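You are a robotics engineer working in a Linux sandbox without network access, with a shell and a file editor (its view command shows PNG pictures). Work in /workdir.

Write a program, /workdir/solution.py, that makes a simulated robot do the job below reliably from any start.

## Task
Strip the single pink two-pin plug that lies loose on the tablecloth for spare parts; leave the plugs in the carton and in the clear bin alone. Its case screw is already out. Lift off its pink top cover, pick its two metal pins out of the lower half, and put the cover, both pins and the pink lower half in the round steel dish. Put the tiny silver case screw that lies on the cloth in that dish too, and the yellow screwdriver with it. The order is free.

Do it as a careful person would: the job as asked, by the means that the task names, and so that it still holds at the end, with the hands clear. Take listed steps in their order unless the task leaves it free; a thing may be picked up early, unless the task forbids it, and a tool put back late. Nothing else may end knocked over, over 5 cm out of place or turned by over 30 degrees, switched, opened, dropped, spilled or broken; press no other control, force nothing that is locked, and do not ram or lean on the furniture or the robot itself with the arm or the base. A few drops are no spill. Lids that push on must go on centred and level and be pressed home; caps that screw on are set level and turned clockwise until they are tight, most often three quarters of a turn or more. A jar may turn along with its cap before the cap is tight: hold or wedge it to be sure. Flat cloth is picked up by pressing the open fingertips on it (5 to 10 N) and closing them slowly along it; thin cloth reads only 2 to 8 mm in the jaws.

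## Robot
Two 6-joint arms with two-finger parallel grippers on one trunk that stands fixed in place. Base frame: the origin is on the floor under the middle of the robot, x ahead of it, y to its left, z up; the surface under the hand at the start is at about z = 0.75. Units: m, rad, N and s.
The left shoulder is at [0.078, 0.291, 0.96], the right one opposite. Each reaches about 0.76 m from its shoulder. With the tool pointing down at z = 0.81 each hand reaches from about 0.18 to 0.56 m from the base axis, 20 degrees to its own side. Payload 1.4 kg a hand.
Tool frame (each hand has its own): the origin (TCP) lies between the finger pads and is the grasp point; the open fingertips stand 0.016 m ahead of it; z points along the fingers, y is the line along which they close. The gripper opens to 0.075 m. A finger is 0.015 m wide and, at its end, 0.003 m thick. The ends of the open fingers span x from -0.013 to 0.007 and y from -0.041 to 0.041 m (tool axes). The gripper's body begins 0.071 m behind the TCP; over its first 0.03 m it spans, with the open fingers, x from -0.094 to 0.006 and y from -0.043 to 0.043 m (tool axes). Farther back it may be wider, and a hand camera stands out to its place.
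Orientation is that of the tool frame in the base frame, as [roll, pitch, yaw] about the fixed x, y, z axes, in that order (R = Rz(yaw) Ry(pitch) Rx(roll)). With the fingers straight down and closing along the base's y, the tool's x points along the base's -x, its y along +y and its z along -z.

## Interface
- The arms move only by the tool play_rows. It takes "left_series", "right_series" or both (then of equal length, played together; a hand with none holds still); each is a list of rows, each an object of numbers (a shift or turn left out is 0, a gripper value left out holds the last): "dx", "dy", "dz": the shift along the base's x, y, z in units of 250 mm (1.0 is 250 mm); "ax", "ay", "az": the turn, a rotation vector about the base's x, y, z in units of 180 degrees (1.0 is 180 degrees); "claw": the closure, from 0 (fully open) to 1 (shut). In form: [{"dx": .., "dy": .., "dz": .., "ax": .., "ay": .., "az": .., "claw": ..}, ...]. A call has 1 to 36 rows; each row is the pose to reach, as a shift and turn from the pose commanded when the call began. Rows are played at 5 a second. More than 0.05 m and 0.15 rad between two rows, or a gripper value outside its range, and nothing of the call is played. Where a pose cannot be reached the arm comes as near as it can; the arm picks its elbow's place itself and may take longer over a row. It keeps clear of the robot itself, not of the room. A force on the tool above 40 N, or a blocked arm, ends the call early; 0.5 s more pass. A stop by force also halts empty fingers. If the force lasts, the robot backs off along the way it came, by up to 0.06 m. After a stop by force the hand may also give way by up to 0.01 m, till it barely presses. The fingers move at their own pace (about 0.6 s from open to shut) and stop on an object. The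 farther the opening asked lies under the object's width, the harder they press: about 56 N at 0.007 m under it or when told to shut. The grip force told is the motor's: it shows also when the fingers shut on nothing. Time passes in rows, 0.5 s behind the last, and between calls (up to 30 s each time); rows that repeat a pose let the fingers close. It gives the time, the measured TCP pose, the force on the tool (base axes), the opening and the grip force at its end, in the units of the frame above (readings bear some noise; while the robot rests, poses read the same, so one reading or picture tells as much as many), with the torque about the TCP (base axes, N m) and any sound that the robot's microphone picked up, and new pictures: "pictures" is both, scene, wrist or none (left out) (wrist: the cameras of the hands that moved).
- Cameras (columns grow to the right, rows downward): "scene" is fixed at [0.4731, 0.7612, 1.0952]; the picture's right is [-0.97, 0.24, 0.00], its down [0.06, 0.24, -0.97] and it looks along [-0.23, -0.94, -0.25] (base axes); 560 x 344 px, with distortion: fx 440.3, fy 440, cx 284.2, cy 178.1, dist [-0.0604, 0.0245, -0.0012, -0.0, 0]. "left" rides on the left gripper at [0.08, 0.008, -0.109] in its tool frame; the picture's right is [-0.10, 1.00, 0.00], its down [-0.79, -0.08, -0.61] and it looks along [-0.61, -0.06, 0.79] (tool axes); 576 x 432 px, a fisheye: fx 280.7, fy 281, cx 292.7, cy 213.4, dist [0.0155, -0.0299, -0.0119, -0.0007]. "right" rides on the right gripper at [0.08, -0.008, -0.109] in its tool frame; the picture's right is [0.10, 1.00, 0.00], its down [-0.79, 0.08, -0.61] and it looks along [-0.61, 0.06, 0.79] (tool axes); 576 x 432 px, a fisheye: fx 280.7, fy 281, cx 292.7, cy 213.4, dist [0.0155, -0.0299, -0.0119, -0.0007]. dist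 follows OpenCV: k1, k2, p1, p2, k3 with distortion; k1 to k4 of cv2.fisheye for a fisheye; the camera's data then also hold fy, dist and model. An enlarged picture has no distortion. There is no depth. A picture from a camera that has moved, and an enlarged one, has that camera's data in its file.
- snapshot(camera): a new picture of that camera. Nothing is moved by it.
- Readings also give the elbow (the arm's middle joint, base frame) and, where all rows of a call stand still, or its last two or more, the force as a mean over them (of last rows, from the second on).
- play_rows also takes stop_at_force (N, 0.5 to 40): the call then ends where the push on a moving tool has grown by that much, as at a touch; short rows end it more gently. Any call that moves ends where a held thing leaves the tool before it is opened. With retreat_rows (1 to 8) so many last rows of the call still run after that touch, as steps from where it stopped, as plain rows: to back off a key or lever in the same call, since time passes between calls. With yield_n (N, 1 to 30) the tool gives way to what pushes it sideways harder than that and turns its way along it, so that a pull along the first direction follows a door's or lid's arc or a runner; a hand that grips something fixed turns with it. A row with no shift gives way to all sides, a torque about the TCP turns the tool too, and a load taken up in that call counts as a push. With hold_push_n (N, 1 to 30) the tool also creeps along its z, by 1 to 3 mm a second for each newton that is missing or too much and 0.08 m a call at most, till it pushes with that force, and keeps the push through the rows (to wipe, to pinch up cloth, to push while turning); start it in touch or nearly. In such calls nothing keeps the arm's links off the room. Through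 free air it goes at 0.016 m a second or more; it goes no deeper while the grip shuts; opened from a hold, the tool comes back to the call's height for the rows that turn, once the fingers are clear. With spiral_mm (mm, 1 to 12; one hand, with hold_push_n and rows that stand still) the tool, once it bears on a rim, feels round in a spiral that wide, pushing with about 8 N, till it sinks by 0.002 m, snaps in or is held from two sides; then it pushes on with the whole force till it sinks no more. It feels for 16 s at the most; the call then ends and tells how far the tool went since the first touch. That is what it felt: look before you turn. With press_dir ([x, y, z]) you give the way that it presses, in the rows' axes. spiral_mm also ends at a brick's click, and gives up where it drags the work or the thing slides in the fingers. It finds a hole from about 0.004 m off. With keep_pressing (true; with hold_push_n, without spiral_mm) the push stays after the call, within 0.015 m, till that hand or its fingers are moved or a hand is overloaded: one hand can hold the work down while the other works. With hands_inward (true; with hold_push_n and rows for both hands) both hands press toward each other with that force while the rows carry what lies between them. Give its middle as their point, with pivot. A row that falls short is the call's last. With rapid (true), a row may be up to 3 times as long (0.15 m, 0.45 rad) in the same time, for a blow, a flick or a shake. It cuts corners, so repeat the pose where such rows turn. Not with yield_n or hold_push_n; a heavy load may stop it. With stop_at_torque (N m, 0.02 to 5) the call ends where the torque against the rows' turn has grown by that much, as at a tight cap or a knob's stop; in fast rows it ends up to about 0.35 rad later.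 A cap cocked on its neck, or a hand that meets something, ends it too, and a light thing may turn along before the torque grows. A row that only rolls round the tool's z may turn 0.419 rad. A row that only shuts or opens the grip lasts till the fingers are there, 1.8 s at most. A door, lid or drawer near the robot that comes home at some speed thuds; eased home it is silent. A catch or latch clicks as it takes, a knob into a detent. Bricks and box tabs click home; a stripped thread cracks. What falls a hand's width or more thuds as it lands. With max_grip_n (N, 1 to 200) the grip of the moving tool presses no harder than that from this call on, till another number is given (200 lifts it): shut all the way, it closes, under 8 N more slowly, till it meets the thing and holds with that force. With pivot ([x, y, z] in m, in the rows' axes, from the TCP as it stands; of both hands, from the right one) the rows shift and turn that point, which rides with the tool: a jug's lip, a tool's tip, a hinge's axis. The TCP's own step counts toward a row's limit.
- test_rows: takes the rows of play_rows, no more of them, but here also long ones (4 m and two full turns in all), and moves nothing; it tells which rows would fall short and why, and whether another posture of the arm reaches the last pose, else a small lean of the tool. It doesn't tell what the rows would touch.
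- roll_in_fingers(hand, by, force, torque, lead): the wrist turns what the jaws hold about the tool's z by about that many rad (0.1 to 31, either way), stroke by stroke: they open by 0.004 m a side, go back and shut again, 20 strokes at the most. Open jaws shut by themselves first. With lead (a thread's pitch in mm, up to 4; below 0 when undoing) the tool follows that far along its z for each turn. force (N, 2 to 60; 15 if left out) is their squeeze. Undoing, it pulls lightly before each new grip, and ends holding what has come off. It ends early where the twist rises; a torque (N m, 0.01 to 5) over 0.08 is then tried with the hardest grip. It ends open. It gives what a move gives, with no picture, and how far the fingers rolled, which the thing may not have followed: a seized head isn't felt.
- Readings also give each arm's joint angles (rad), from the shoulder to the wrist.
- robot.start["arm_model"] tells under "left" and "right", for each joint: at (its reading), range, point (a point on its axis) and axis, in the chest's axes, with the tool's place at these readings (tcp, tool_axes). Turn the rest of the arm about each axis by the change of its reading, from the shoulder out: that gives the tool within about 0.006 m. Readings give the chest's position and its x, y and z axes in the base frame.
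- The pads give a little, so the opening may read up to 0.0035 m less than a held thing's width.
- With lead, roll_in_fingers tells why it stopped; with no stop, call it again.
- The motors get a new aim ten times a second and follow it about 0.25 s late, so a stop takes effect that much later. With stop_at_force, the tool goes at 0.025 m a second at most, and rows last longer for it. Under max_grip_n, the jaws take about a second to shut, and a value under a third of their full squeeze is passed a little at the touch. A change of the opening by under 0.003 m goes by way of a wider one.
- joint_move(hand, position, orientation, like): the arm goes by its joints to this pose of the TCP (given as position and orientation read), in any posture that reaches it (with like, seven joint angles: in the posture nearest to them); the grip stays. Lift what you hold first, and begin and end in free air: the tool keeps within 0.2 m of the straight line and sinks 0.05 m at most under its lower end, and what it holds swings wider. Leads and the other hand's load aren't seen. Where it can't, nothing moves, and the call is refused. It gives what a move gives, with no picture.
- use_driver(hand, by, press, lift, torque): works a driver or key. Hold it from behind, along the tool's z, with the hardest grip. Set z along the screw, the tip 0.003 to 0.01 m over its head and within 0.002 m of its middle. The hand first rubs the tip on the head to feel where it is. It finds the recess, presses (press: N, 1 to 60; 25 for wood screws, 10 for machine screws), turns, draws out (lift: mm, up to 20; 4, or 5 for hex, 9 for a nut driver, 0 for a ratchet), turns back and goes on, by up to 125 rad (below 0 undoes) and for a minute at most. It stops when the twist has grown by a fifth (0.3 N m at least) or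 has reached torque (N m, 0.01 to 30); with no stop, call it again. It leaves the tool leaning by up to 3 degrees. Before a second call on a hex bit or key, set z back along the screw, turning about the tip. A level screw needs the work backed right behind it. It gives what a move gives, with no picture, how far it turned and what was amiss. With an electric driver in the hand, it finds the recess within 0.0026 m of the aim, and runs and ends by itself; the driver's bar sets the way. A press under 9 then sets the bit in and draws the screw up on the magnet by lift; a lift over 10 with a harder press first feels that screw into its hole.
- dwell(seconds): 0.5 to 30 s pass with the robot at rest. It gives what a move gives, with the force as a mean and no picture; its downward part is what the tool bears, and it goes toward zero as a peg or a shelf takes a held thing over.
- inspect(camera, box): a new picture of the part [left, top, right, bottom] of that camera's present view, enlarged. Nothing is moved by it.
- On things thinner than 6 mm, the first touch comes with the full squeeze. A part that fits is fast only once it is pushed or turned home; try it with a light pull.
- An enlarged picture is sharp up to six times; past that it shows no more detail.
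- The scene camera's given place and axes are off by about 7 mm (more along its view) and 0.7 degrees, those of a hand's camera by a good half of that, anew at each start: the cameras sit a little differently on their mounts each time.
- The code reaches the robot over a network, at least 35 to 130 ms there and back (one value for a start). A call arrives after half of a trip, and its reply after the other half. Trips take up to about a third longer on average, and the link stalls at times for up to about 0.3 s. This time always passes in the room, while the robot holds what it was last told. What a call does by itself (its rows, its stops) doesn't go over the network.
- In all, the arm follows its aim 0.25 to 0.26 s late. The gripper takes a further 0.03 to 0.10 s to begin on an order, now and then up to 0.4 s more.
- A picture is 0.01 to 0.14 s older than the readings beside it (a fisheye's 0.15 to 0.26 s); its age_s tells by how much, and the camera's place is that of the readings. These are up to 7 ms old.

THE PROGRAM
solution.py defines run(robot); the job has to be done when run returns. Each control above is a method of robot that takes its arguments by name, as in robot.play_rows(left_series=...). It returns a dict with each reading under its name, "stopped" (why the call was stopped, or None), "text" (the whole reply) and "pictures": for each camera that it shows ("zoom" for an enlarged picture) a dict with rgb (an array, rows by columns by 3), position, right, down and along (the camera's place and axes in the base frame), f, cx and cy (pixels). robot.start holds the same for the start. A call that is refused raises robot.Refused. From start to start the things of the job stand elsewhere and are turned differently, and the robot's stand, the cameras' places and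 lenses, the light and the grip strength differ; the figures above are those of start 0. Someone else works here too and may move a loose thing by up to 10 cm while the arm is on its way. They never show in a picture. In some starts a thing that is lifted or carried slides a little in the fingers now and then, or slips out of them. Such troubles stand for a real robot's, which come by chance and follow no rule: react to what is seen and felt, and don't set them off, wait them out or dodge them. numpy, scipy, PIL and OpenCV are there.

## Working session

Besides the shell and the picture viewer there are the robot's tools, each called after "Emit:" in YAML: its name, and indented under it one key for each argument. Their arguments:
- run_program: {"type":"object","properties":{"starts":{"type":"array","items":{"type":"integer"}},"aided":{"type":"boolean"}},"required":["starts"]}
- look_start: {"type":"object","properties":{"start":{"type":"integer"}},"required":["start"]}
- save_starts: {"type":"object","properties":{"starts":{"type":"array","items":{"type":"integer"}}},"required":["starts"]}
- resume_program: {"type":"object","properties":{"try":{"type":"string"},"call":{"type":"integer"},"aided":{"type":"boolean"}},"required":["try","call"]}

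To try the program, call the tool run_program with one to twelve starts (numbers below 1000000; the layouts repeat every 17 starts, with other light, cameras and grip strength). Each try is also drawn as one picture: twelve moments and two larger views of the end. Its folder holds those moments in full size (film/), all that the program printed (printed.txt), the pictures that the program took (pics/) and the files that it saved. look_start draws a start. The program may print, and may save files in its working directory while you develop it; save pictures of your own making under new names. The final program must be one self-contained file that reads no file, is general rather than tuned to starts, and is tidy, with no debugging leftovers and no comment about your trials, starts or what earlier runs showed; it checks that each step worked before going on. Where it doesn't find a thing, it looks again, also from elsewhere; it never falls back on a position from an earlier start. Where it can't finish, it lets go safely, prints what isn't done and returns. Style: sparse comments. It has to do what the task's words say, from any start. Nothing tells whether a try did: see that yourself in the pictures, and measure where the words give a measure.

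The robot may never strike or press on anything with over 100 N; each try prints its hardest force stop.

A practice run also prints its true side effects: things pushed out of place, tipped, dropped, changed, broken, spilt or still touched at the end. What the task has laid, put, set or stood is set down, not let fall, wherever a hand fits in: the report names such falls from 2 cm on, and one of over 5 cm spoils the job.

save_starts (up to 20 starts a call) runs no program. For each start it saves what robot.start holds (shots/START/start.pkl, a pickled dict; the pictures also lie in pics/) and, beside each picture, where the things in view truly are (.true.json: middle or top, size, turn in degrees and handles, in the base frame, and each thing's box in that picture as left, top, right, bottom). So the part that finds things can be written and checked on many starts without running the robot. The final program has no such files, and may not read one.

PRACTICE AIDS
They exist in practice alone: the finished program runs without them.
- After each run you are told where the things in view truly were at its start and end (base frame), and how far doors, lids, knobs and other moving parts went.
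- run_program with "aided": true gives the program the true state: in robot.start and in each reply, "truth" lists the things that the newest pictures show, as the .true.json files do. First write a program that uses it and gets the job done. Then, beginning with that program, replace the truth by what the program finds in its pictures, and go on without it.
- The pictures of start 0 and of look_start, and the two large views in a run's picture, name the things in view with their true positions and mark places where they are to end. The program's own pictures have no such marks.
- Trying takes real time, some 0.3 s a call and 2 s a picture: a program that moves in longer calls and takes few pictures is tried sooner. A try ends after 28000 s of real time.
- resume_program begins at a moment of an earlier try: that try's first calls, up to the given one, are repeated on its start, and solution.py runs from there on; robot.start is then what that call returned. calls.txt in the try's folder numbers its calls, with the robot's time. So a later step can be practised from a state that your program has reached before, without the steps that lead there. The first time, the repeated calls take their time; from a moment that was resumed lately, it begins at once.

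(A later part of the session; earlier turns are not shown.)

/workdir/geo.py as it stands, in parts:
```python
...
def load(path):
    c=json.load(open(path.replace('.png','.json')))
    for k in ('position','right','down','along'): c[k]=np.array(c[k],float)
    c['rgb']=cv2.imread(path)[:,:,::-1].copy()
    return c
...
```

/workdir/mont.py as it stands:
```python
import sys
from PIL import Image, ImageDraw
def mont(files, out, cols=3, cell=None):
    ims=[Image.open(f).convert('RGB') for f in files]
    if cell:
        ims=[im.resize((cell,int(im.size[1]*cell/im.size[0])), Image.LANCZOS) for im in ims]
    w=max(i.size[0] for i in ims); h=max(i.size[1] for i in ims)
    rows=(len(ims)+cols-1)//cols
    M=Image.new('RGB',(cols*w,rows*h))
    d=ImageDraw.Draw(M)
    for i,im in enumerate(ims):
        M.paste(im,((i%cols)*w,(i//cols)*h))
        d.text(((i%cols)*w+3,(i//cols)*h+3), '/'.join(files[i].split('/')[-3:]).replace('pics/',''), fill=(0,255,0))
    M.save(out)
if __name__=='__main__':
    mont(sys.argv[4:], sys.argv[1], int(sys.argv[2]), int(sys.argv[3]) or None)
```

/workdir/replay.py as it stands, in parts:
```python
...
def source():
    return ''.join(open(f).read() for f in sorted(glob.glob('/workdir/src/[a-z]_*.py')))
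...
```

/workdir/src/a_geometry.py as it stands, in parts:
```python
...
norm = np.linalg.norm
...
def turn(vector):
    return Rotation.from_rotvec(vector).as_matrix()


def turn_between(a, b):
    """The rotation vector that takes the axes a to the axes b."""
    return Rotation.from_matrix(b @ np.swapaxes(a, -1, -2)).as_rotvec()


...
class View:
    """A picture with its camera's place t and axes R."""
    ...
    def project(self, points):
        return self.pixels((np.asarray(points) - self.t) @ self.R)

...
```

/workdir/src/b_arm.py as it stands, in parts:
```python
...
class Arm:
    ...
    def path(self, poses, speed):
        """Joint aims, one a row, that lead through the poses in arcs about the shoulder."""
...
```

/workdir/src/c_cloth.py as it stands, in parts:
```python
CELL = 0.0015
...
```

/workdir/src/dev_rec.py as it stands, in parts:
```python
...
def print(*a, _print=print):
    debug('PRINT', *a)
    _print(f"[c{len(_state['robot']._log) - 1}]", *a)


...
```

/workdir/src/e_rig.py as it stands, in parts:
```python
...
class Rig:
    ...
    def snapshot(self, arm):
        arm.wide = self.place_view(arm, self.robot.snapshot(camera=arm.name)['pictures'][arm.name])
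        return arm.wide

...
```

View /tmp/pv.png

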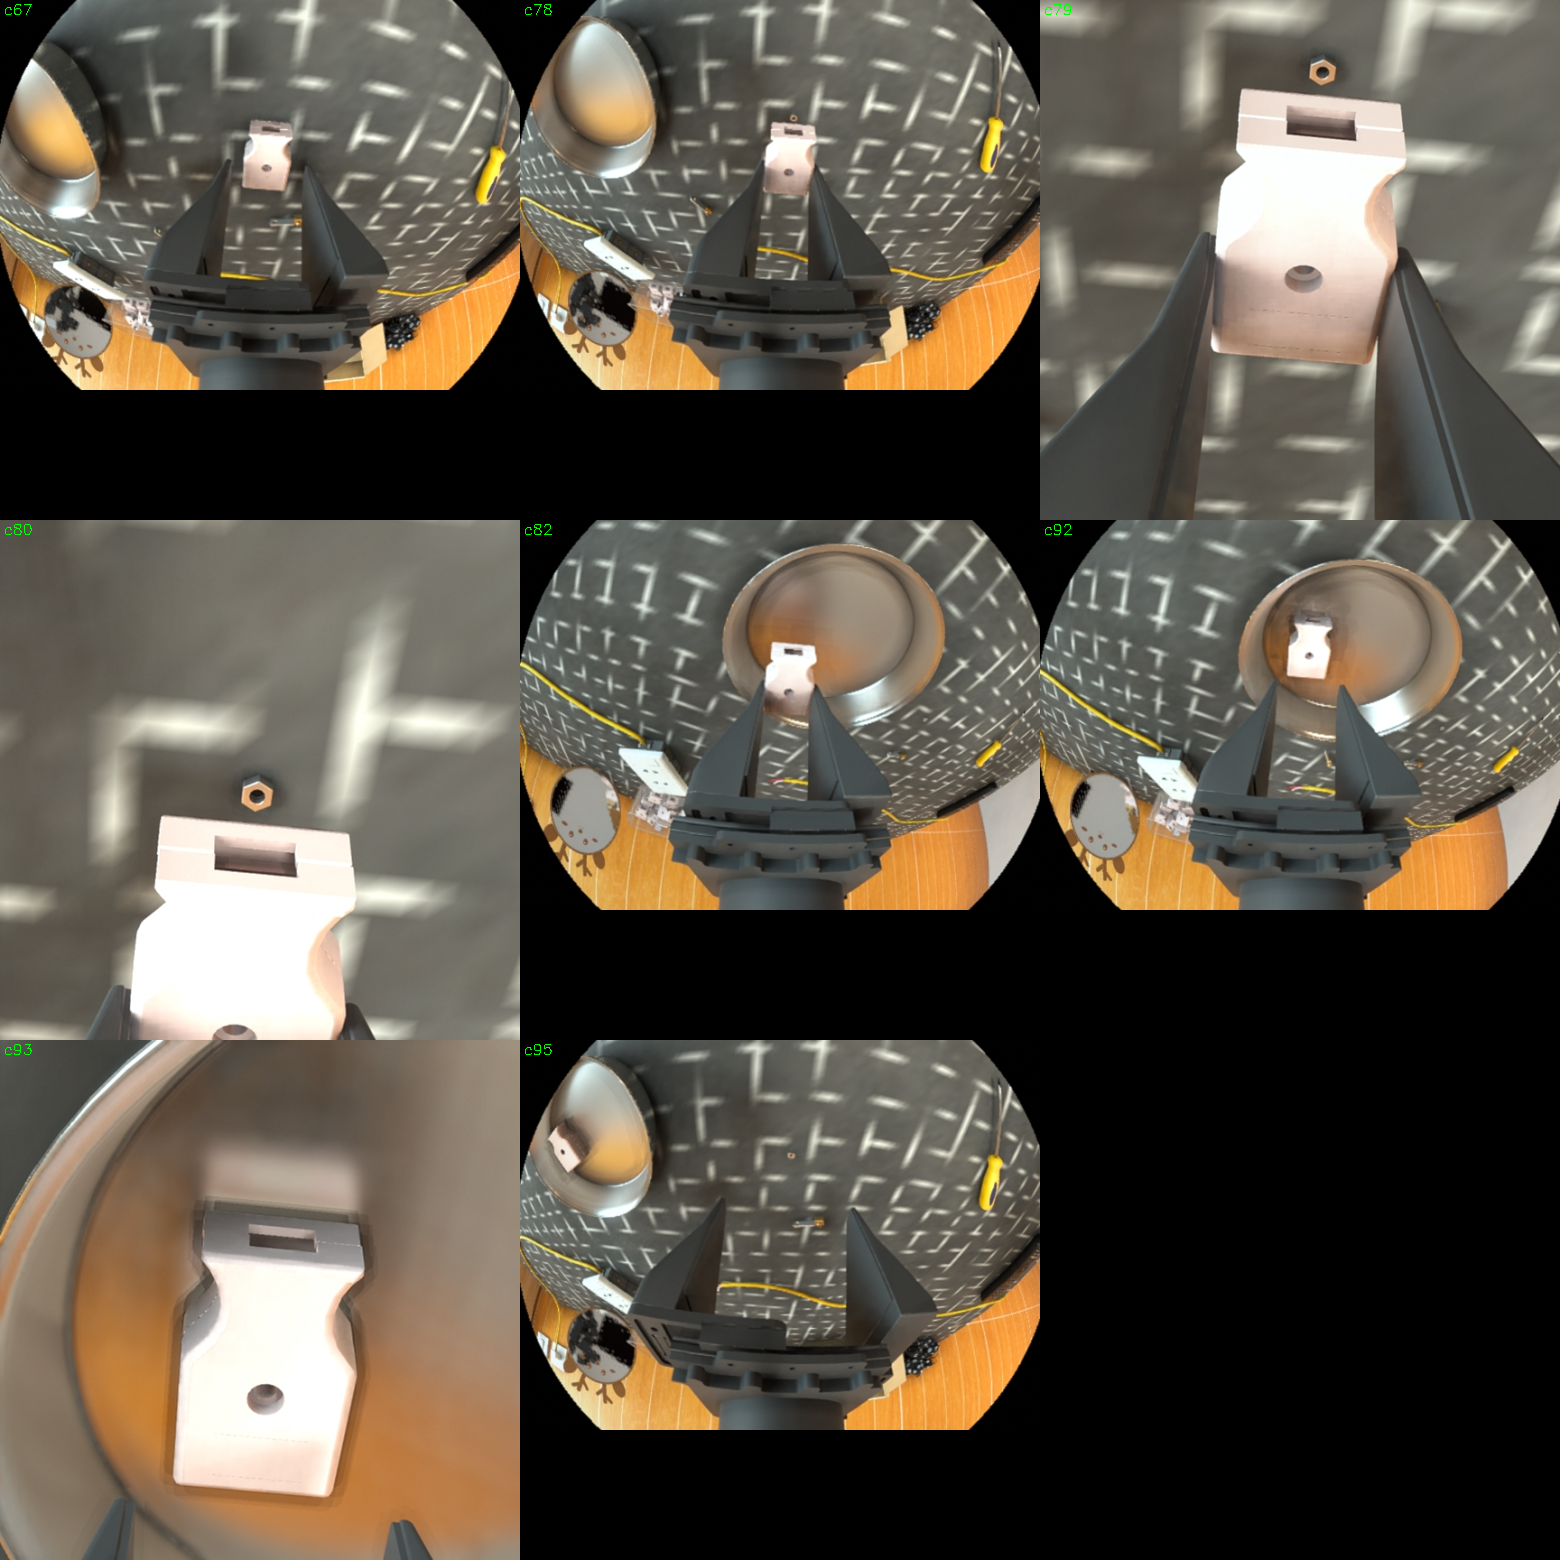

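```bash
cd /workdir && cat > lg.py <<'EOF'
#!/usr/bin/env python3
"""lg.py RUN lo hi [arm]: readings per call"""
import sys,pickle,os,numpy as np
np.set_printoptions(precision=4,suppress=True,linewidth=220)
run=sys.argv[1]; run=run if os.path.isdir(run) else 'runs/'+run
log=pickle.load(open(run+'/log.pkl','rb'))['log']
for c in range(int(sys.argv[2]),int(sys.argv[3])+1):
    n,a,r=log[c]
    if n in('snapshot','inspect'): continue
    for arm in ('left','right'):
        if arm+'_series' in a or a.get('hand')==arm:
            s=a.get(arm+'_series',[{}]); l=s[-1]
            print(c,arm[0],len(s),'d',np.round([l.get(k,0)*250 for k in('dx','dy','dz')],1),'p',np.array(r[arm+'_position']),'F',np.round(r[arm+'_force'],1),'w',r[arm+'_gripper_width'],'q',np.round(r[arm+'_joint angles'],2)[[0,1,3,4,5,6]] if len(sys.argv)>4 else '',r.get('stopped') or '')
EOF
python3 lg.py 007_start0 62 91; grep -n "closed\|settled\|letting\|lifted" runs/007_start0/debug.txt | tail -8; grep -v " look " runs/007_start0/debug.txt | grep -n "PRINT" | awk '{$1="";$2="";print}' | sort | uniq -c
```

```text
62 l 15 d [-266.2  352.3  103. ] p [0.2757 0.3253 0.963 ] F [-0.1 -1.5 -0.9] w 0.0752 q  
63 r 19 d [ 193.3  346.6 -146.9] p [0.4481 0.0114 0.8288] F [-6.7 -5.3  0. ] w 0.0749 q  
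65 r 2 d [ 3.6 -1.9  0.9] p [0.4527 0.0118 0.8285] F [-6.1 -5.1  0.2] w 0.0438 q  
66 r 6 d [ -3.2   2.  -47.6] p [0.4517 0.0119 0.7821] F [-2.9 -1.7  1.3] w 0.0438 q  
68 r 3 d [ 1.  -2.4 -4.2] p [0.4528 0.0091 0.7733] F [1.  1.7 1.5] w 0.0438 q  
69 r 1 d [1.2 1.9 5.6] p [0.4545 0.0107 0.7794] F [-5.8 -4.3  0.3] w 0.0438 q  
70 r 1 d [-0.5 -0.4 -2. ] p [0.4545 0.0108 0.7786] F [0.2 0.8 0.6] w 0.0438 q  
71 r 1 d [-0.4 -0.4 -1.1] p [0.453  0.0091 0.7749] F [-5.9 -5.3  1.1] w 0.0438 q  
72 r 1 d [0.9 1.7 4.3] p [0.4524 0.0099 0.7757] F [-4.1 -3.3  1. ] w 0.0438 q  
73 r 1 d [1.5 0.2 1.8] p [0.4528 0.0099 0.7756] F [-5.9 -5.4 -0.1] w 0.0438 q  
74 r 1 d [1.1 0.3 1.8] p [0.4537 0.0103 0.7771] F [ 2.   2.1 -0.8] w 0.0438 q  
75 r 3 d [0. 0. 0.] p [0.4551 0.0114 0.7809] F [-2.6 -1.7  0.6] w 0.0271 q  
76 r 4 d [ 2.3  0.1 29. ] p [0.4539 0.009  0.795 ] F [ 1.   1.4 -3.1] w 0.0271 q  
77 r 4 d [-1.8 -2.8 30.4] p [0.4526 0.0071 0.8272] F [ 0.7  0.9 -1.5] w 0.0271 q  
81 r 8 d [ -17.8 -186.4   -7.5] p [ 0.4383 -0.1795  0.8276] F [ 3.8  1.9 -0.1] w 0.0271 q  
83 r 4 d [ -6.3   0.5 -41.6] p [ 0.4337 -0.1793  0.7965] F [0.4 0.6 2.5] w 0.0271 q  
84 r 4 d [  0.9  -3.6 -11.9] p [ 0.4338 -0.1803  0.7869] F [-2.1 -1.9  4.6] w 0.0271 q  
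85 r 1 d [ 1.3  1.7 -1.9] p [ 0.4335 -0.1789  0.7871] F [3.9 2.1 4.7] w 0.0271 q  
86 r 1 d [ 2.1 -0.2 -1.9] p [ 0.4341 -0.18    0.7868] F [1.3 1.9 7.4] w 0.0271 q  
87 r 1 d [ 1.4  1.3 -1.7] p [ 0.434  -0.1795  0.7868] F [1.2 0.4 7.8] w 0.0271 q  
88 r 1 d [ 1.6  0.4 -1.6] p [ 0.434  -0.1796  0.7864] F [-0.8 -0.2  8.6] w 0.0271 q  
89 r 3 d [0. 0. 0.] p [ 0.431  -0.1804  0.7873] F [-1.3 -0.7  0. ] w 0.0364 q  
90 r 3 d [-5.4 -2.5 37.4] p [ 0.431  -0.1807  0.8013] F [-0.2  0.3 -1.8] w 0.0364 q  
91 r 3 d [-0.3 -0.5 20.5] p [ 0.4314 -0.1809  0.8214] F [-0.8 -0.2 -2.7] w 0.0364 q  
59:[c77 p52] lifted 27.1
64:[c88 p56] settled 4 [ 1.834  0.298 -2.317]
65:[c88 p56] letting go 27.1 [-0.8 -0.2  8.6]
397:[c719 p339] settled 6 [-1.361  0.112 -0.609]
398:[c720 p339] closed 5.5 at [0.51  0.065 0.753] [ 0.59 -0.85  1.67]
399:[c722 p339] lifted 5.5
404:[c729 p342] settled 1 [-0.881 -1.172 -1.316]
405:[c729 p342] letting go 5.5 [-6.6  7.4 -0.7]
      1   PRINT stored ['shell', 'pin']
      6   PRINT the arm fell short
      9   PRINT the pin is not where it was
      3   PRINT the plug is not where it was
     36   PRINT the right arm cannot go there
      1   PRINT the shell is not to be found
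      2   PRINT the shell is not where it was
```

```bash
cd /workdir && python3 lg.py 007_start0 187 192 q; python3 - <<'EOF'
import pickle
log=pickle.load(open('/workdir/runs/007_start0/log.pkl','rb'))['log']
print(log[190][2]['text'][:900])
print(log[0][2]['arm_model']['left']['range'])
EOF
tail -22 runs/007_start7/debug.txt | cut -c1-200; python3 lg.py 007_start7 174 181 q
```

```text
187 l 9 d [-209.9   46.5   93.4] p [0.291  0.3276 0.965 ] F [ 3.1 -0.6 -0.1] w 0.0752 q [-0.1  -0.01  1.89  1.23  1.58 -0.1 ] 
188 r 11 d [220.1 110.6 -88.5] p [ 0.4776 -0.2225  0.8799] F [-5.6 -2.4 -0.5] w 0.0748 q [ 0.29  0.92  0.93  1.42  1.65 -0.78] 
190 r 11 d [-220.5 -108.8   88.6] p [ 0.2616 -0.3329  0.9671] F [ 6.1 -1.4  2.3] w 0.0748 q [-0.12 -0.04  1.93  1.31  1.6  -0.11] 
191 l 13 d [307.1 -95.9 -95.3] p [0.596  0.2296 0.8737] F [-14.6   3.5  -2.6] w 0.0752 q [0.16 1.1  0.57 1.23 1.88 0.99] 
192 l 15 d [-165.  -224.2   12. ] p [0.4301 0.0081 0.8819] F [ 4.8 -2.2  0.2] w 0.0752 q [0.66 0.92 0.87 1.22 1.57 0.04] 
t: 334.3
left_position: [0.2908, 0.3274, 0.9649]
left_orientation: [3.131, 0.033, 3.138]
left_force: [2.2, -0.4, 0.8]
left_wrist_torque: [-0.01, 0.0, 0.02]
left_gripper_width: 0.0752
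left_grip_force: 0.1
left_joint angles: [-0.096, -0.014, 0.0, 1.894, 1.227, 1.578, -0.099]
left_elbow: [0.0773, 0.303, 1.2228]
right_position: [0.2616, -0.3329, 0.9671]
right_orientation: [-3.123, -0.054, 3.133]
right_force: [6.1, -1.4, 2.3]
right_wrist_torque: [0.03, 0.02, 0.07]
right_gripper_width: 0.0748
right_grip_force: 0.0
right_joint angles: [-0.117, -0.042, 0.0, 1.93, 1.307, 1.595, -0.108]
right_elbow: [0.0698, -0.3011, 1.2237]
right joints allow a turn about the tool's z of: [2.269, -2.094]
chest position: [-0.0002, 0.0, 0.9602]
chest axes: [[1.0, 0.0, 0.0], [0.0, 1.0, 0.0], [0.0, 0.0, 1.0]]
[[-2.58309, 3.01942], [-1.53589, 2.05949], [0.0, 0.0], [0.03491, 3.05433], [-1.53589, 1.53589], [0.03491, 3.10669], [-2.05949, 2.05949]]
  File "solution.py", line 1411, in run
    job.do()
    ~~~~~~^^
  File "solution.py", line 1344, in do
    self.search(NEEDED, plug.p)
    ~~~~~~~~~~~^^^^^^^^^^^^^^^^
  File "solution.py", line 1148, in search
    arm = self.look_over((middle + cells[target]) / 2, twist)
  File "solution.py", line 1121, in look_over
    self.travel(arm, p, R)
    ~~~~~~~~~~~^^^^^^^^^^^
  File "solution.py", line 1100, in travel
    self.rig.move(arm, *self.rise(arm), (np.maximum(p, cruising(p - UP, R, arm.load)), R))
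    ~~~~~~~~~~~~~^^^^^^^^^^^^^^^^^^^^^^^^^^^^^^^^^^^^^^^^^^^^^^^^^^^^^^^^^^^^^^^^^^^^^^^^^
  File "solution.py", line 820, in move
    self.play({arm: aims + aims[-1:]})
    ~~~~~~~~~^^^^^^^^^^^^^^^^^^^^^^^^^
  File "solution.py", line 816, in play
    raise Trouble(stopped)
<run_path>.Trouble: the arm fell short

[c181 p141] cpu 109
174 r 18 d [ 309.   284.5 -104.7] p [ 0.5835 -0.0393  0.8665] F [-2.1 -1.9  0.4] w 0.0752 q [ 0.46  0.98  0.89  0.7   1.55 -0.06] 
177 r 14 d [-308.9 -284.7  104.4] p [ 0.2771 -0.3225  0.9649] F [3.7 0.4 1.9] w 0.0752 q [-0.07 -0.05  1.93  1.24  1.57 -0.18] 
178 l 12 d [-63.8 232.3 -85. ] p [0.177  0.567  0.8798] F [0.4 1.1 0.5] w 0.0752 q [-1.13  0.62  1.53  1.33  1.62  0.03] 
181 l 13 d [ -32.8 -246.9    7.8] p [0.186  0.3532 0.8894] F [14.9  6.6  8.5] w 0.0752 q [-0.37 -0.03  2.3   1.12  1.6   0.01] 
```

```bash
cd /workdir
sed -n 70,78p runs/007_start0/calls.txt | cut -c1-160; python3 - <<'EOF'
import pickle,numpy as np
log=pickle.load(open('/workdir/runs/007_start0/log.pkl','rb'))['log']
p=log[0][2]['pictures']['scene']; print({k:v for k,v in p.items()})
d=np.array([0.45,0.013,0.76])-p['position']; c=np.array([d@p['right'],d@p['down'],d@p['along']]); print(p['cx']+p['f']*c[0]/c[2],p['cy']+p['f']*c[1]/c[2])
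print(log[78][2].keys()); print(log[78][2]['text'][:300])
EOF
cat > solution.py <<'EOF'
import numpy as np
np.set_printoptions(precision=4,suppress=True)
def run(robot):
    def mv(dz=0,n=2,claw=None,**k):
        rows=[dict(dz=dz/250*min(1,(i+1)/max(n-1,1)),**({} if claw is None else dict(claw=claw))) for i in range(n)]
        r=robot.play_rows(right_series=rows,pictures='none',**k)
        print(dz,np.array(r['right_position']),np.round(r['right_force'],1),r['right_gripper_width'],np.array(r['right_joint angles'])[[0,1,3,4,5,6]],r['stopped'])
        return r
    def side():
        robot.inspect(camera='scene',box=[150,208,246,280])
    def hand():
        robot.inspect(camera='right',box=[220,100,380,260])
    side()
    for _ in range(4): r=mv(0,1)
    side()
    for _ in range(5):
        e=780.6-r['right_position'][2]*1000
        if abs(e)<0.7: break
        r=mv(0.7*e,3)
    mv(0,3,claw=1.0,max_grip_n=20)
    side(); hand()
    mv(12,4); side(); hand()
    mv(35,4); side(); hand()
    robot.snapshot(camera='right')
EOF
```

```text
70 97.8 s play_rows
71 98.6 s play_rows
72 99.4 s play_rows
73 100.2 s play_rows
74 100.9 s play_rows
75 103.3 s play_rows
76 104.7 s play_rows
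77 106.1 s play_rows
78 106.2 s snapshot
{'position': array([0.4731, 0.7612, 1.0952]), 'right': array([-0.9711,  0.2388,  0.    ]), 'down': array([ 0.0594,  0.2416, -0.9686]), 'along': array([-0.2313, -0.9405, -0.2488]), 'f': 440.3, 'cx': 284.2, 'cy': 178.1, 'fy': 440.0, 'dist': array([-0.0604,  0.0245, -0.0012, -0.    ,  0.    ]), 'model': 'radial', 'age_s': 0.014}
197.38842225140667 257.29918067737793
dict_keys(['stopped', 'text', 'taken', 'pictures'])
taken
```

```bash
cd /workdir && sed -i 's/box=\[150,208,246,280\]/box=[152,210,244,280]/' solution.py
```

```text
(no output)
```

Emit:
resume_program:
  try: "007_start0"
  call: 74
  aided: true

```text
start 0: the program ran to its end; ended at 113 s after 18 calls; force stops 0; side effects: boxed plug cover is still touched; picture: runs/008_start0/film.png
truly, at the start (base frame, m): plug cover middle [0.449, 0.014, 0.762], turned -90.0 degrees; parts dish top [0.418, -0.151, 0.764], turned -167.0 degrees; plug pin middle [0.564, -0.075, 0.754], turned 134.0 degrees; plug pin middle [0.52, 0.038, 0.754], turned -160.0 degrees; upper-row plug middle [0.449, 0.014, 0.754], turned -90.0 degrees; yellow screwdriver middle [0.398, 0.188, 0.759], turned -155.0 degrees; steel parts dish middle [0.418, -0.151, 0.771], turned -167.0 degrees; remote control middle [0.579, 0.42, 0.761], turned -92.0 degrees
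truly, at the end (base frame, m): plug cover middle [0.445, 0.012, 0.796], turned -90.0 degrees; parts dish top [0.418, -0.151, 0.764], turned -167.0 degrees; plug pin middle [0.564, -0.075, 0.754], turned 134.0 degrees; plug pin middle [0.52, 0.038, 0.754], turned -160.0 degrees; upper-row plug middle [0.448, 0.017, 0.754], turned -89.0 degrees; yellow screwdriver middle [0.398, 0.188, 0.759], turned -155.0 degrees; steel parts dish middle [0.418, -0.151, 0.771], turned -167.0 degrees; socket box middle [0.7, -0.242, 0.769], turned -62.0 degrees; remote control middle [0.579, 0.42, 0.761], turned -92.0 degrees; volume down key middle [0.584, 0.433, 0.772], slid to -0.0 (shut 0.0, open 0.001); wide carton flap middle [0.801, 0.251, 0.841], turned to 214.0 degrees (shut 0.0, open 120.0)
truly, parts that move: wide carton flap turns from 0 (shut) to 120 (open) degrees: 214 at the start, 214 to 214 on the way, 214 at the end; carton lid turns from 0 (shut) to 150 (open) degrees: 240.1 at the start, 240.1 to 240.1 on the way, 240.1 at the end; terminal screw turns from 720 (shut) to 0 (open) degrees: 0 at the start, 0 to 0 on the way, 0 at the end; volume down key slides from 0 (shut) to 1 (open) mm: -0 at the start, -0 to -0 on the way, -0 at the end
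0 [0.4542 0.0108 0.7796] [-3.4 -1.5  0.2] 0.0442 [0.656 1.152 0.831 1.045 1.693 0.637] None
0 [0.4542 0.0108 0.7796] [-3.4 -1.2  0.1] 0.0442 [0.656 1.152 0.831 1.045 1.693 0.637] None
0 [0.4543 0.0108 0.7796] [-3.4 -2.5 -0.4] 0.0442 [0.656 1.152 0.831 1.045 1.693 0.637] None
0 [0.4543 0.0108 0.7796] [-2.6 -2.7 -0.2] 0.0442 [0.656 1.152 0.831 1.045 1.693 0.637] None
0.7000000000000796 [0.4542 0.011  0.7797] [-3.5 -2.6  0.8] 0.0442 [0.656 1.152 0.831 1.045 1.693 0.637] None
0.6300000000000636 [0.4552 0.0115 0.7812] [-4.5 -3.3 -0.1] 0.0442 [0.656 1.154 0.822 1.049 1.693 0.637] None
0 [0.455  0.0114 0.7813] [-3.8 -3.3 -0.1] 0.0273 [0.656 1.154 0.82  1.051 1.693 0.637] None
12 [0.4538 0.01   0.7865] [-1.7 -1.5 -1.7] 0.0273 [0.656 1.155 0.799 1.084 1.693 0.637] None
35 [0.4525 0.0092 0.8161] [ 2.   1.2 -1.9] 0.0273 [0.656 1.15  0.688 1.213 1.693 0.635] None
```

```bash
cd /workdir && ls runs/008_start0/pics/*.png && python3 mont.py /tmp/m1.png 3 520 $(ls runs/008_start0/pics/*.png | tail -9)
```

```text
runs/008_start0/pics/087_zoom.png
runs/008_start0/pics/093_zoom.png
runs/008_start0/pics/098_zoom.png
runs/008_start0/pics/099_zoom.png
runs/008_start0/pics/101_zoom.png
runs/008_start0/pics/102_zoom.png
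runs/008_start0/pics/104_zoom.png
runs/008_start0/pics/105_zoom.png
runs/008_start0/pics/106_right.png
```

View /tmp/m1.png

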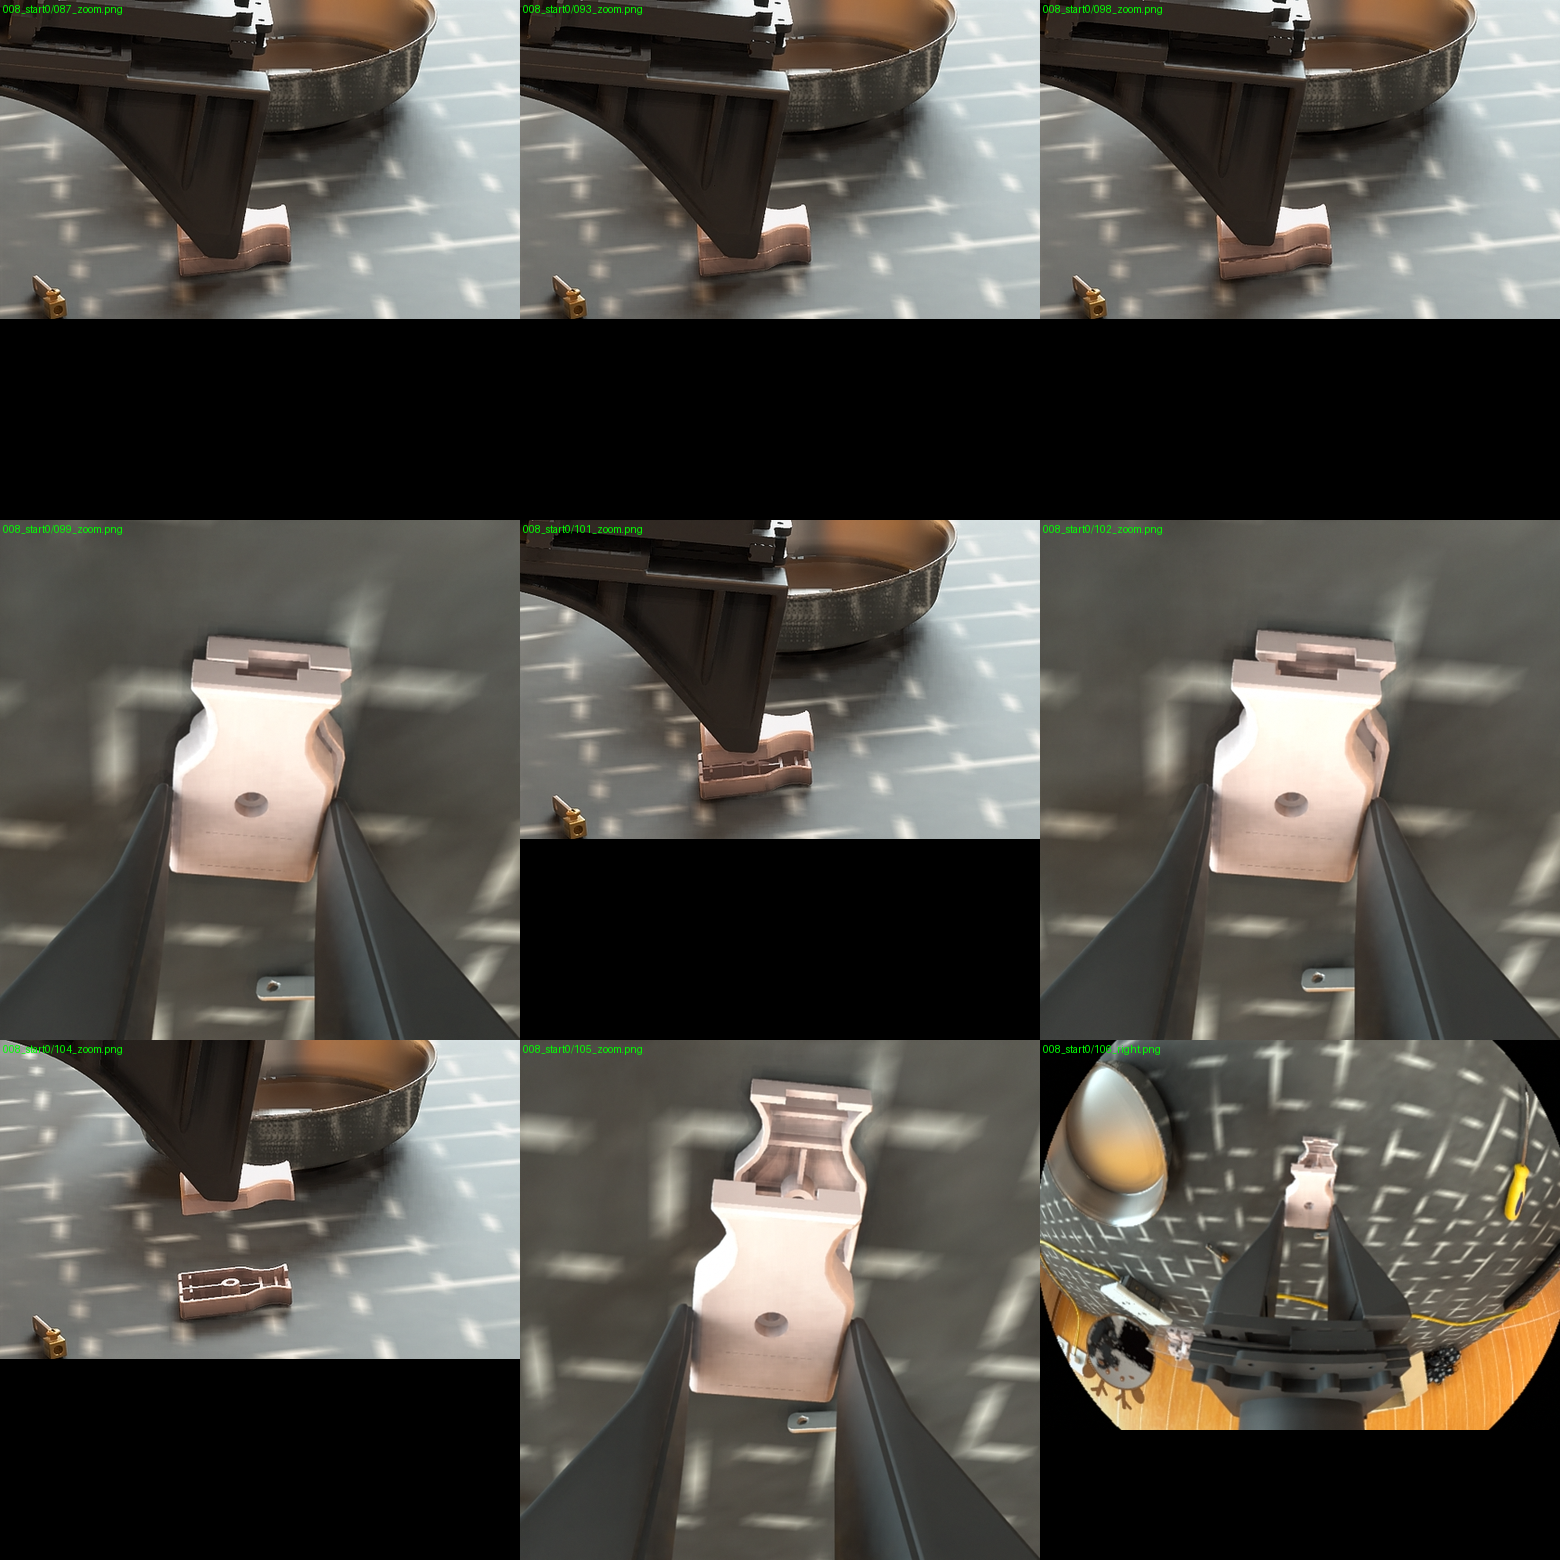

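```bash
cd /workdir
cat > /tmp/pnp.py <<'EOF'
import sys; sys.path.insert(0,'/workdir')
import json,pickle,numpy as np,cv2,replay,pv
exec(replay.source())
np.set_printoptions(precision=2,suppress=True)
L=pickle.load(open('/workdir/runs/007_start0/log.pkl','rb')); log=L['log']
V={v['call']:v for v in L['views']}
def fit(view,pts,uv,tipp,tipR):
    def res(x): return (view.project(tipp+(x[:3]+pts@turn(x[3:]).T)@(tipR*[-1,1,-1]).T)-uv).ravel()
    r=least_squares(res,np.zeros(6)); print('pos mm',r.x[:3]*1000,'rot deg',np.degrees(r.x[3:]),'rms',np.sqrt(np.mean(r.fun**2)))
P=np.array([(-21.3,-12,0),(-21.3,12,0),(21.3,-13.3,0),(21.3,13.3,0),(-21.3,-12,-8),(-21.3,12,-8)])*1e-3
v=View.__new__(View); v.__dict__.update(V[79]); print(v.size)
uv=(np.array([(1237,151),(1405,162),(1212,349),(1372,364),(1239,117),(1403,132)])-[1040,0])*v.size[0]/520
fit(v,P,uv,*v.tip)
# experiment picture: same camera-to-tip relation
j=json.load(open('/workdir/runs/008_start0/pics/105_zoom.json')); w=json.load(open('/workdir/runs/008_start0/pics/106_right.json'))
z=View(dict(j,rgb=cv2.imread('/workdir/runs/008_start0/pics/105_zoom.png'))); wide=View(dict(w,rgb=cv2.imread('/workdir/runs/008_start0/pics/106_right.png')))
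w0=V[78]; z.R=w0['R']@wide.R.T@z.R; z.t=w0['t']
uv=(np.array([(710,1205),(856,1212),(691,1391),(834,1402),(712,1180),(855,1186)])-[520,1040])*z.size[0]/520
fit(z,P,uv,*w0['tip'])
print('zoom R vs', np.degrees(turn_between(v.R,w0['R']@View(dict(log[78][2]['pictures']['right'],rgb=np.zeros((2,2,3)))).R.T@View(dict(log[79][2]['pictures']['zoom'],rgb=np.zeros((2,2,3)))).R)))
EOF
python3 /tmp/pnp.py
```

```text
[576 576]
pos mm [-3.21  0.44  4.31] rot deg [ 0.28 10.61  0.32] rms 2.2645170790313585
pos mm [-5.71  0.13 -1.92] rot deg [-0.27  8.06  1.61] rms 2.42654371716839
zoom R vs [ 0.01 -0.01 -0.  ]
```

```bash
cd /workdir && cat > /tmp/res.py <<'EOF'
import pickle,numpy as np
np.set_printoptions(precision=1,suppress=True,linewidth=200)
for run in('007_start0','007_start7'):
    log=pickle.load(open(f'/workdir/runs/{run}/log.pkl','rb'))['log']
    P=[(c,a,r) for c,(n,a,r) in enumerate(log) if n=='play_rows']
    out=[]
    for (c,a,r),(c2,a2,r2) in zip(P,P[1:]):
        for arm in('left','right'):
            if arm+'_series' in a and arm+'_series' not in a2:
                d=(np.array(r2[arm+'_position'])-r[arm+'_position'])*1000
                dq=(np.array(r2[arm+'_joint angles'])-r[arm+'_joint angles'])[[0,1,3,4,5,6]]*1000
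                out.append((np.linalg.norm(d),c,arm,d,dq))
    n=np.array([o[0] for o in out]); print(run,len(n),np.percentile(n,[10,50,75,90,100]))
    for o in sorted(out,key=lambda o:-o[0])[:6]: print(*o[1:])
log=pickle.load(open(f'/workdir/runs/007_start0/log.pkl','rb'))['log']
np.set_printoptions(precision=3)
for c in range(65,78):
    n,a,r=log[c]
    if n=='play_rows': print(c,r['t'],len(a['right_series']),np.array(r['right_joint angles'])[[0,1,3,4,5,6]],r['right_position'])
print(log[75][2]['text'][:200]); print(log[191][2]['text'][:400])
EOF
python3 /tmp/res.py
```

```text
007_start0 57 [0.1 0.2 0.2 0.5 2.1]
834 right [ 1.6  1.3 -0.4] [  2.   2.   2. -10.   0.   0.]
190 right [-1.5  0.4 -0.6] [-2. -5.  6.  0.  0.  0.]
247 right [-0.8 -0.2 -0.7] [0. 0. 3. 0. 0. 0.]
20 left [ 0.5 -0.9  0.2] [ 0.  1. -4.  2.  0.  1.]
658 left [-0.6 -0.2 -0.1] [2. 0. 1. 0. 2. 0.]
702 left [-0.5  0.1  0. ] [0. 0. 0. 2. 0. 0.]
007_start7 12 [0.1 0.2 0.4 0.5 1.4]
20 left [ 0.7 -1.2  0. ] [ 1.  2. -4.  0.  0.  0.]
173 left [-0.4  0.  -0.3] [2. 0. 1. 0. 2. 0.]
155 left [-0.4  0.1 -0.2] [-2.  0.  2.  0.  0. -2.]
121 left [-0.3  0.  -0.1] [0. 0. 1. 2. 0. 0.]
177 right [-0.2 -0.1 -0.1] [0. 0. 0. 0. 0. 0.]
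164 left [-0.2 -0.1  0. ] [0. 0. 0. 0. 0. 0.]
65 92.5 2 [0.661 1.119 0.702 1.21  1.702 0.642] [0.4527, 0.0118, 0.8285]
66 94.3 6 [0.663 1.143 0.836 1.051 1.7   0.642] [0.4517, 0.0119, 0.7821]
68 96.2 3 [0.656 1.15  0.86  1.021 1.695 0.639] [0.4528, 0.0091, 0.7733]
69 97.0 1 [0.656 1.155 0.824 1.051 1.695 0.639] [0.4545, 0.0107, 0.7794]
70 97.8 1 [0.656 1.154 0.831 1.042 1.695 0.639] [0.4545, 0.0108, 0.7786]
71 98.6 1 [0.656 1.154 0.848 1.033 1.695 0.639] [0.453, 0.0091, 0.7749]
72 99.4 1 [0.658 1.154 0.843 1.037 1.695 0.637] [0.4524, 0.0099, 0.7757]
73 100.2 1 [0.656 1.154 0.845 1.035 1.693 0.637] [0.4528, 0.0099, 0.7756]
74 100.9 1 [0.656 1.152 0.84  1.037 1.695 0.637] [0.4537, 0.0103, 0.7771]
75 103.3 3 [0.656 1.148 0.831 1.044 1.695 0.637] [0.4551, 0.0114, 0.7809]
76 104.7 4 [0.654 1.141 0.791 1.105 1.695 0.635] [0.4539, 0.009, 0.795]
77 106.1 4 [0.653 1.138 0.67  1.244 1.693 0.635] [0.4526, 0.0071, 0.8272]
t: 103.3
left_position: [0.2755, 0.3257, 0.9629]
left_orientation: [3.136, 0.025, -3.131]
left_force: [0.6, 0.3, 0.1]
left_mean force: [1.11, -0.66, 0.11]
left_wrist_torque: [-0.03, -0.01, 0.03]
left_
t: 337.5
left_position: [0.596, 0.2296, 0.8737]
left_orientation: [-3.098, 0.389, -2.264]
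left_force: [-14.6, 3.5, -2.6]
left_wrist_torque: [-0.01, -0.06, -0.02]
left_gripper_width: 0.0752
left_grip_force: 0.0
left_joint angles: [0.159, 1.1, 0.0, 0.569, 1.229, 1.88, 0.991]
left_elbow: [0.3111, 0.2602, 1.0794]
right_position: [0.2601, -0.3325, 0.9665]
right_orientation: [-3.122, -0.056, 3.131]
righ
```

```bash
cd /workdir && cat > solution.py <<'EOF'
import numpy as np
np.set_printoptions(precision=4,suppress=True)
def run(robot):
    def mv(dz=0,n=3,claw=None,**k):
        rows=[dict(dz=dz/250*min(1,(i+1)/max(n-2,1)),**({} if claw is None else dict(claw=claw))) for i in range(n)]
        r=robot.play_rows(right_series=rows,pictures='none',**k)
        print(dz,np.array(r['right_position']),np.round(r['right_force'],1),r['right_gripper_width'],r['stopped'])
        return r
    def side():
        robot.inspect(camera='scene',box=[152,210,244,280])
    def hand():
        robot.inspect(camera='right',box=[220,100,380,260])
    side(); hand()
    mv(12,5); side(); hand()
    mv(0,3,claw=0.5); side(); hand()
EOF
```

```text
(no output)
```

Emit:
resume_program:
  try: "007_start0"
  call: 75

```text
start 0: the program ran to its end; ended at 107 s after 8 calls; force stops 0; side effects: none; picture: runs/009_start0/film.png
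truly, at the start (base frame, m): plug cover middle [0.449, 0.014, 0.762], turned -90.0 degrees; parts dish top [0.418, -0.151, 0.764], turned -167.0 degrees; plug pin middle [0.564, -0.075, 0.754], turned 134.0 degrees; plug pin middle [0.52, 0.038, 0.754], turned -160.0 degrees; upper-row plug middle [0.449, 0.014, 0.754], turned -90.0 degrees; yellow screwdriver middle [0.398, 0.188, 0.759], turned -155.0 degrees; steel parts dish middle [0.418, -0.151, 0.771], turned -167.0 degrees; remote control middle [0.579, 0.42, 0.761], turned -92.0 degrees
truly, at the end (base frame, m): plug cover middle [0.445, 0.012, 0.762], turned -90.0 degrees; parts dish top [0.418, -0.151, 0.764], turned -167.0 degrees; plug pin middle [0.564, -0.075, 0.754], turned 134.0 degrees; plug pin middle [0.52, 0.038, 0.754], turned -160.0 degrees; upper-row plug middle [0.449, 0.014, 0.754], turned -90.0 degrees; yellow screwdriver middle [0.398, 0.188, 0.759], turned -155.0 degrees; steel parts dish middle [0.418, -0.151, 0.771], turned -167.0 degrees; socket box middle [0.7, -0.242, 0.769], turned -62.0 degrees; remote control middle [0.579, 0.42, 0.761], turned -92.0 degrees; wide carton flap middle [0.801, 0.251, 0.841], turned to 214.0 degrees (shut 0.0, open 120.0)
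truly, parts that move: wide carton flap turns from 0 (shut) to 120 (open) degrees: 214 at the start, 214 to 214 on the way, 214 at the end; terminal screw turns from 720 (shut) to 0 (open) degrees: 0 at the start, 0 to 0 on the way, 0 at the end
12 [0.4528 0.0093 0.7828] [ 0.3  0.4 -1.9] 0.0274 None
0 [0.4535 0.0099 0.7858] [-1.  -0.9 -0.2] 0.037 None
```

```bash
cd /workdir && python3 mont.py /tmp/m1.png 2 760 $(ls runs/009_start0/pics/*.png | tail -6 | head -4)
```

```text
(no output)
```

View /tmp/m1.png

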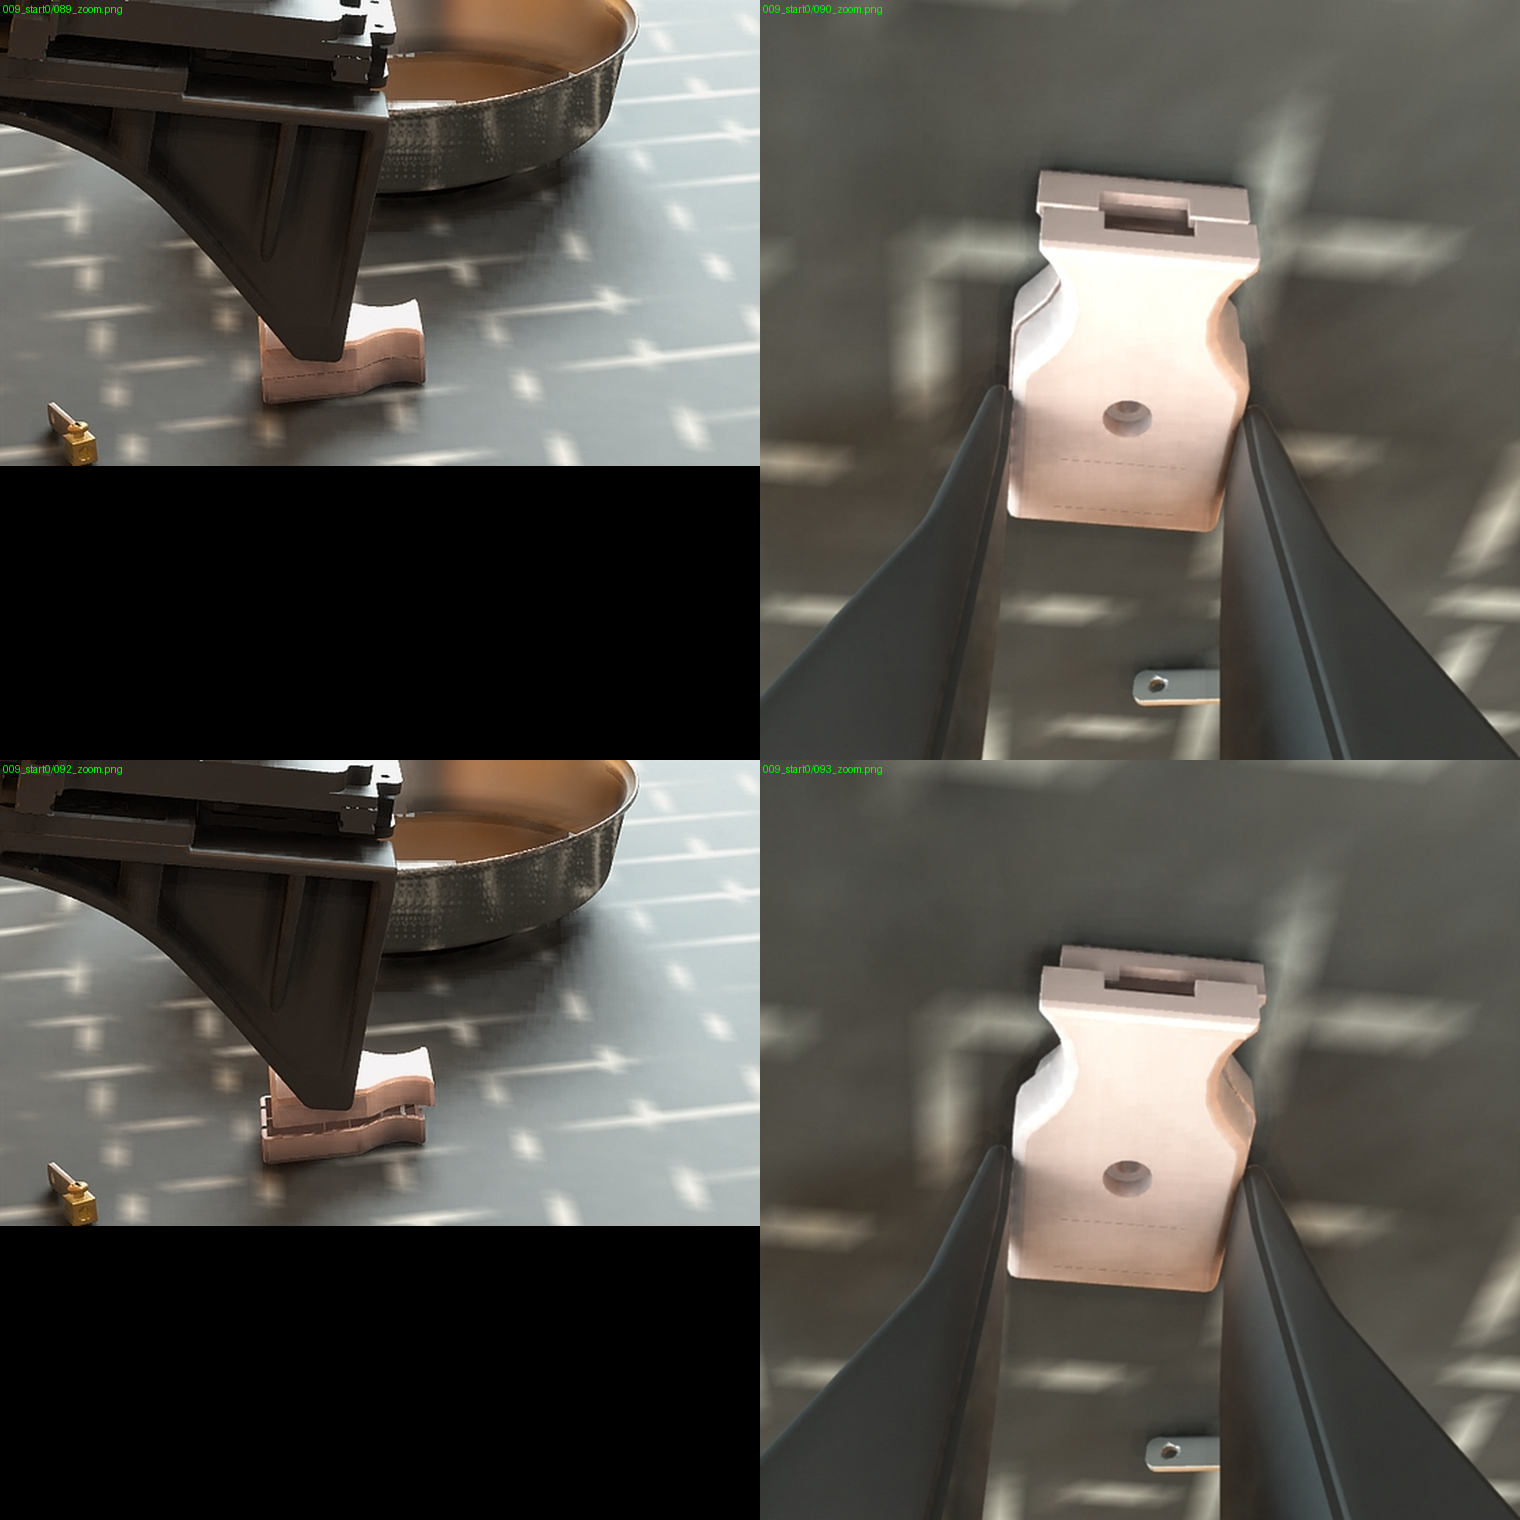

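```bash
cd /workdir && cat > solution.py <<'EOF'
import numpy as np
np.set_printoptions(precision=4,suppress=True)
def run(robot):
    r=robot.start; print(r['t'],r['right_position'],r['right_force'],r['right_gripper_width'])
    robot.inspect(camera='scene',box=[152,210,244,280])
    robot.inspect(camera='right',box=[220,100,380,260])
    for k in range(3):
        r=robot.dwell(seconds=1); print(r['t'],r['right_position'],r['right_force'],r['right_gripper_width'])
EOF
python3 - <<'EOF'
import pickle
log=pickle.load(open('/workdir/runs/007_start0/log.pkl','rb'))['log']
for c in (75,76):
    print(c,{k:v for k,v in log[c][1].items() if k!='right_series'})
    for row in log[c][1]['right_series']: print({k:round(v*(250 if k[0]=='d' else 180 if k[0]=='a' else 1),2) for k,v in row.items()})
EOF
sed -n 72,84p runs/009_start0/calls.txt
```

```text
75 {'pictures': 'none', 'max_grip_n': 20}
{'dx': 0.0, 'dy': 0.0, 'dz': 0.0, 'ax': 0.0, 'ay': 0.0, 'az': 0.0, 'claw': 1.0}
{'dx': 0.0, 'dy': 0.0, 'dz': 0.0, 'ax': 0.0, 'ay': 0.0, 'az': 0.0, 'claw': 1.0}
{'dx': 0.0, 'dy': 0.0, 'dz': 0.0, 'ax': 0.0, 'ay': 0.0, 'az': 0.0, 'claw': 1.0}
76 {'pictures': 'none'}
{'dx': 2.21, 'dy': 0.81, 'dz': 15.68, 'ax': 0.47, 'ay': -0.61, 'az': -0.0, 'claw': 1.0}
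{'dx': 2.36, 'dy': 0.29, 'dz': 22.35, 'ax': 0.46, 'ay': -0.6, 'az': 0.02, 'claw': 1.0}
{'dx': 2.27, 'dy': 0.11, 'dz': 29.02, 'ax': 0.47, 'ay': -0.6, 'az': 0.05, 'claw': 1.0}
{'dx': 2.27, 'dy': 0.11, 'dz': 29.02, 'ax': 0.47, 'ay': -0.6, 'az': 0.05, 'claw': 1.0}
72 99.4 s play_rows
73 100.2 s play_rows
74 101.1 s play_rows
75 103.5 s play_rows
76 103.5 s inspect
77 103.6 s inspect
78 105.2 s play_rows
79 105.3 s inspect
80 105.5 s inspect
81 106.7 s play_rows
82 106.8 s inspect
83 106.8 s inspect
```

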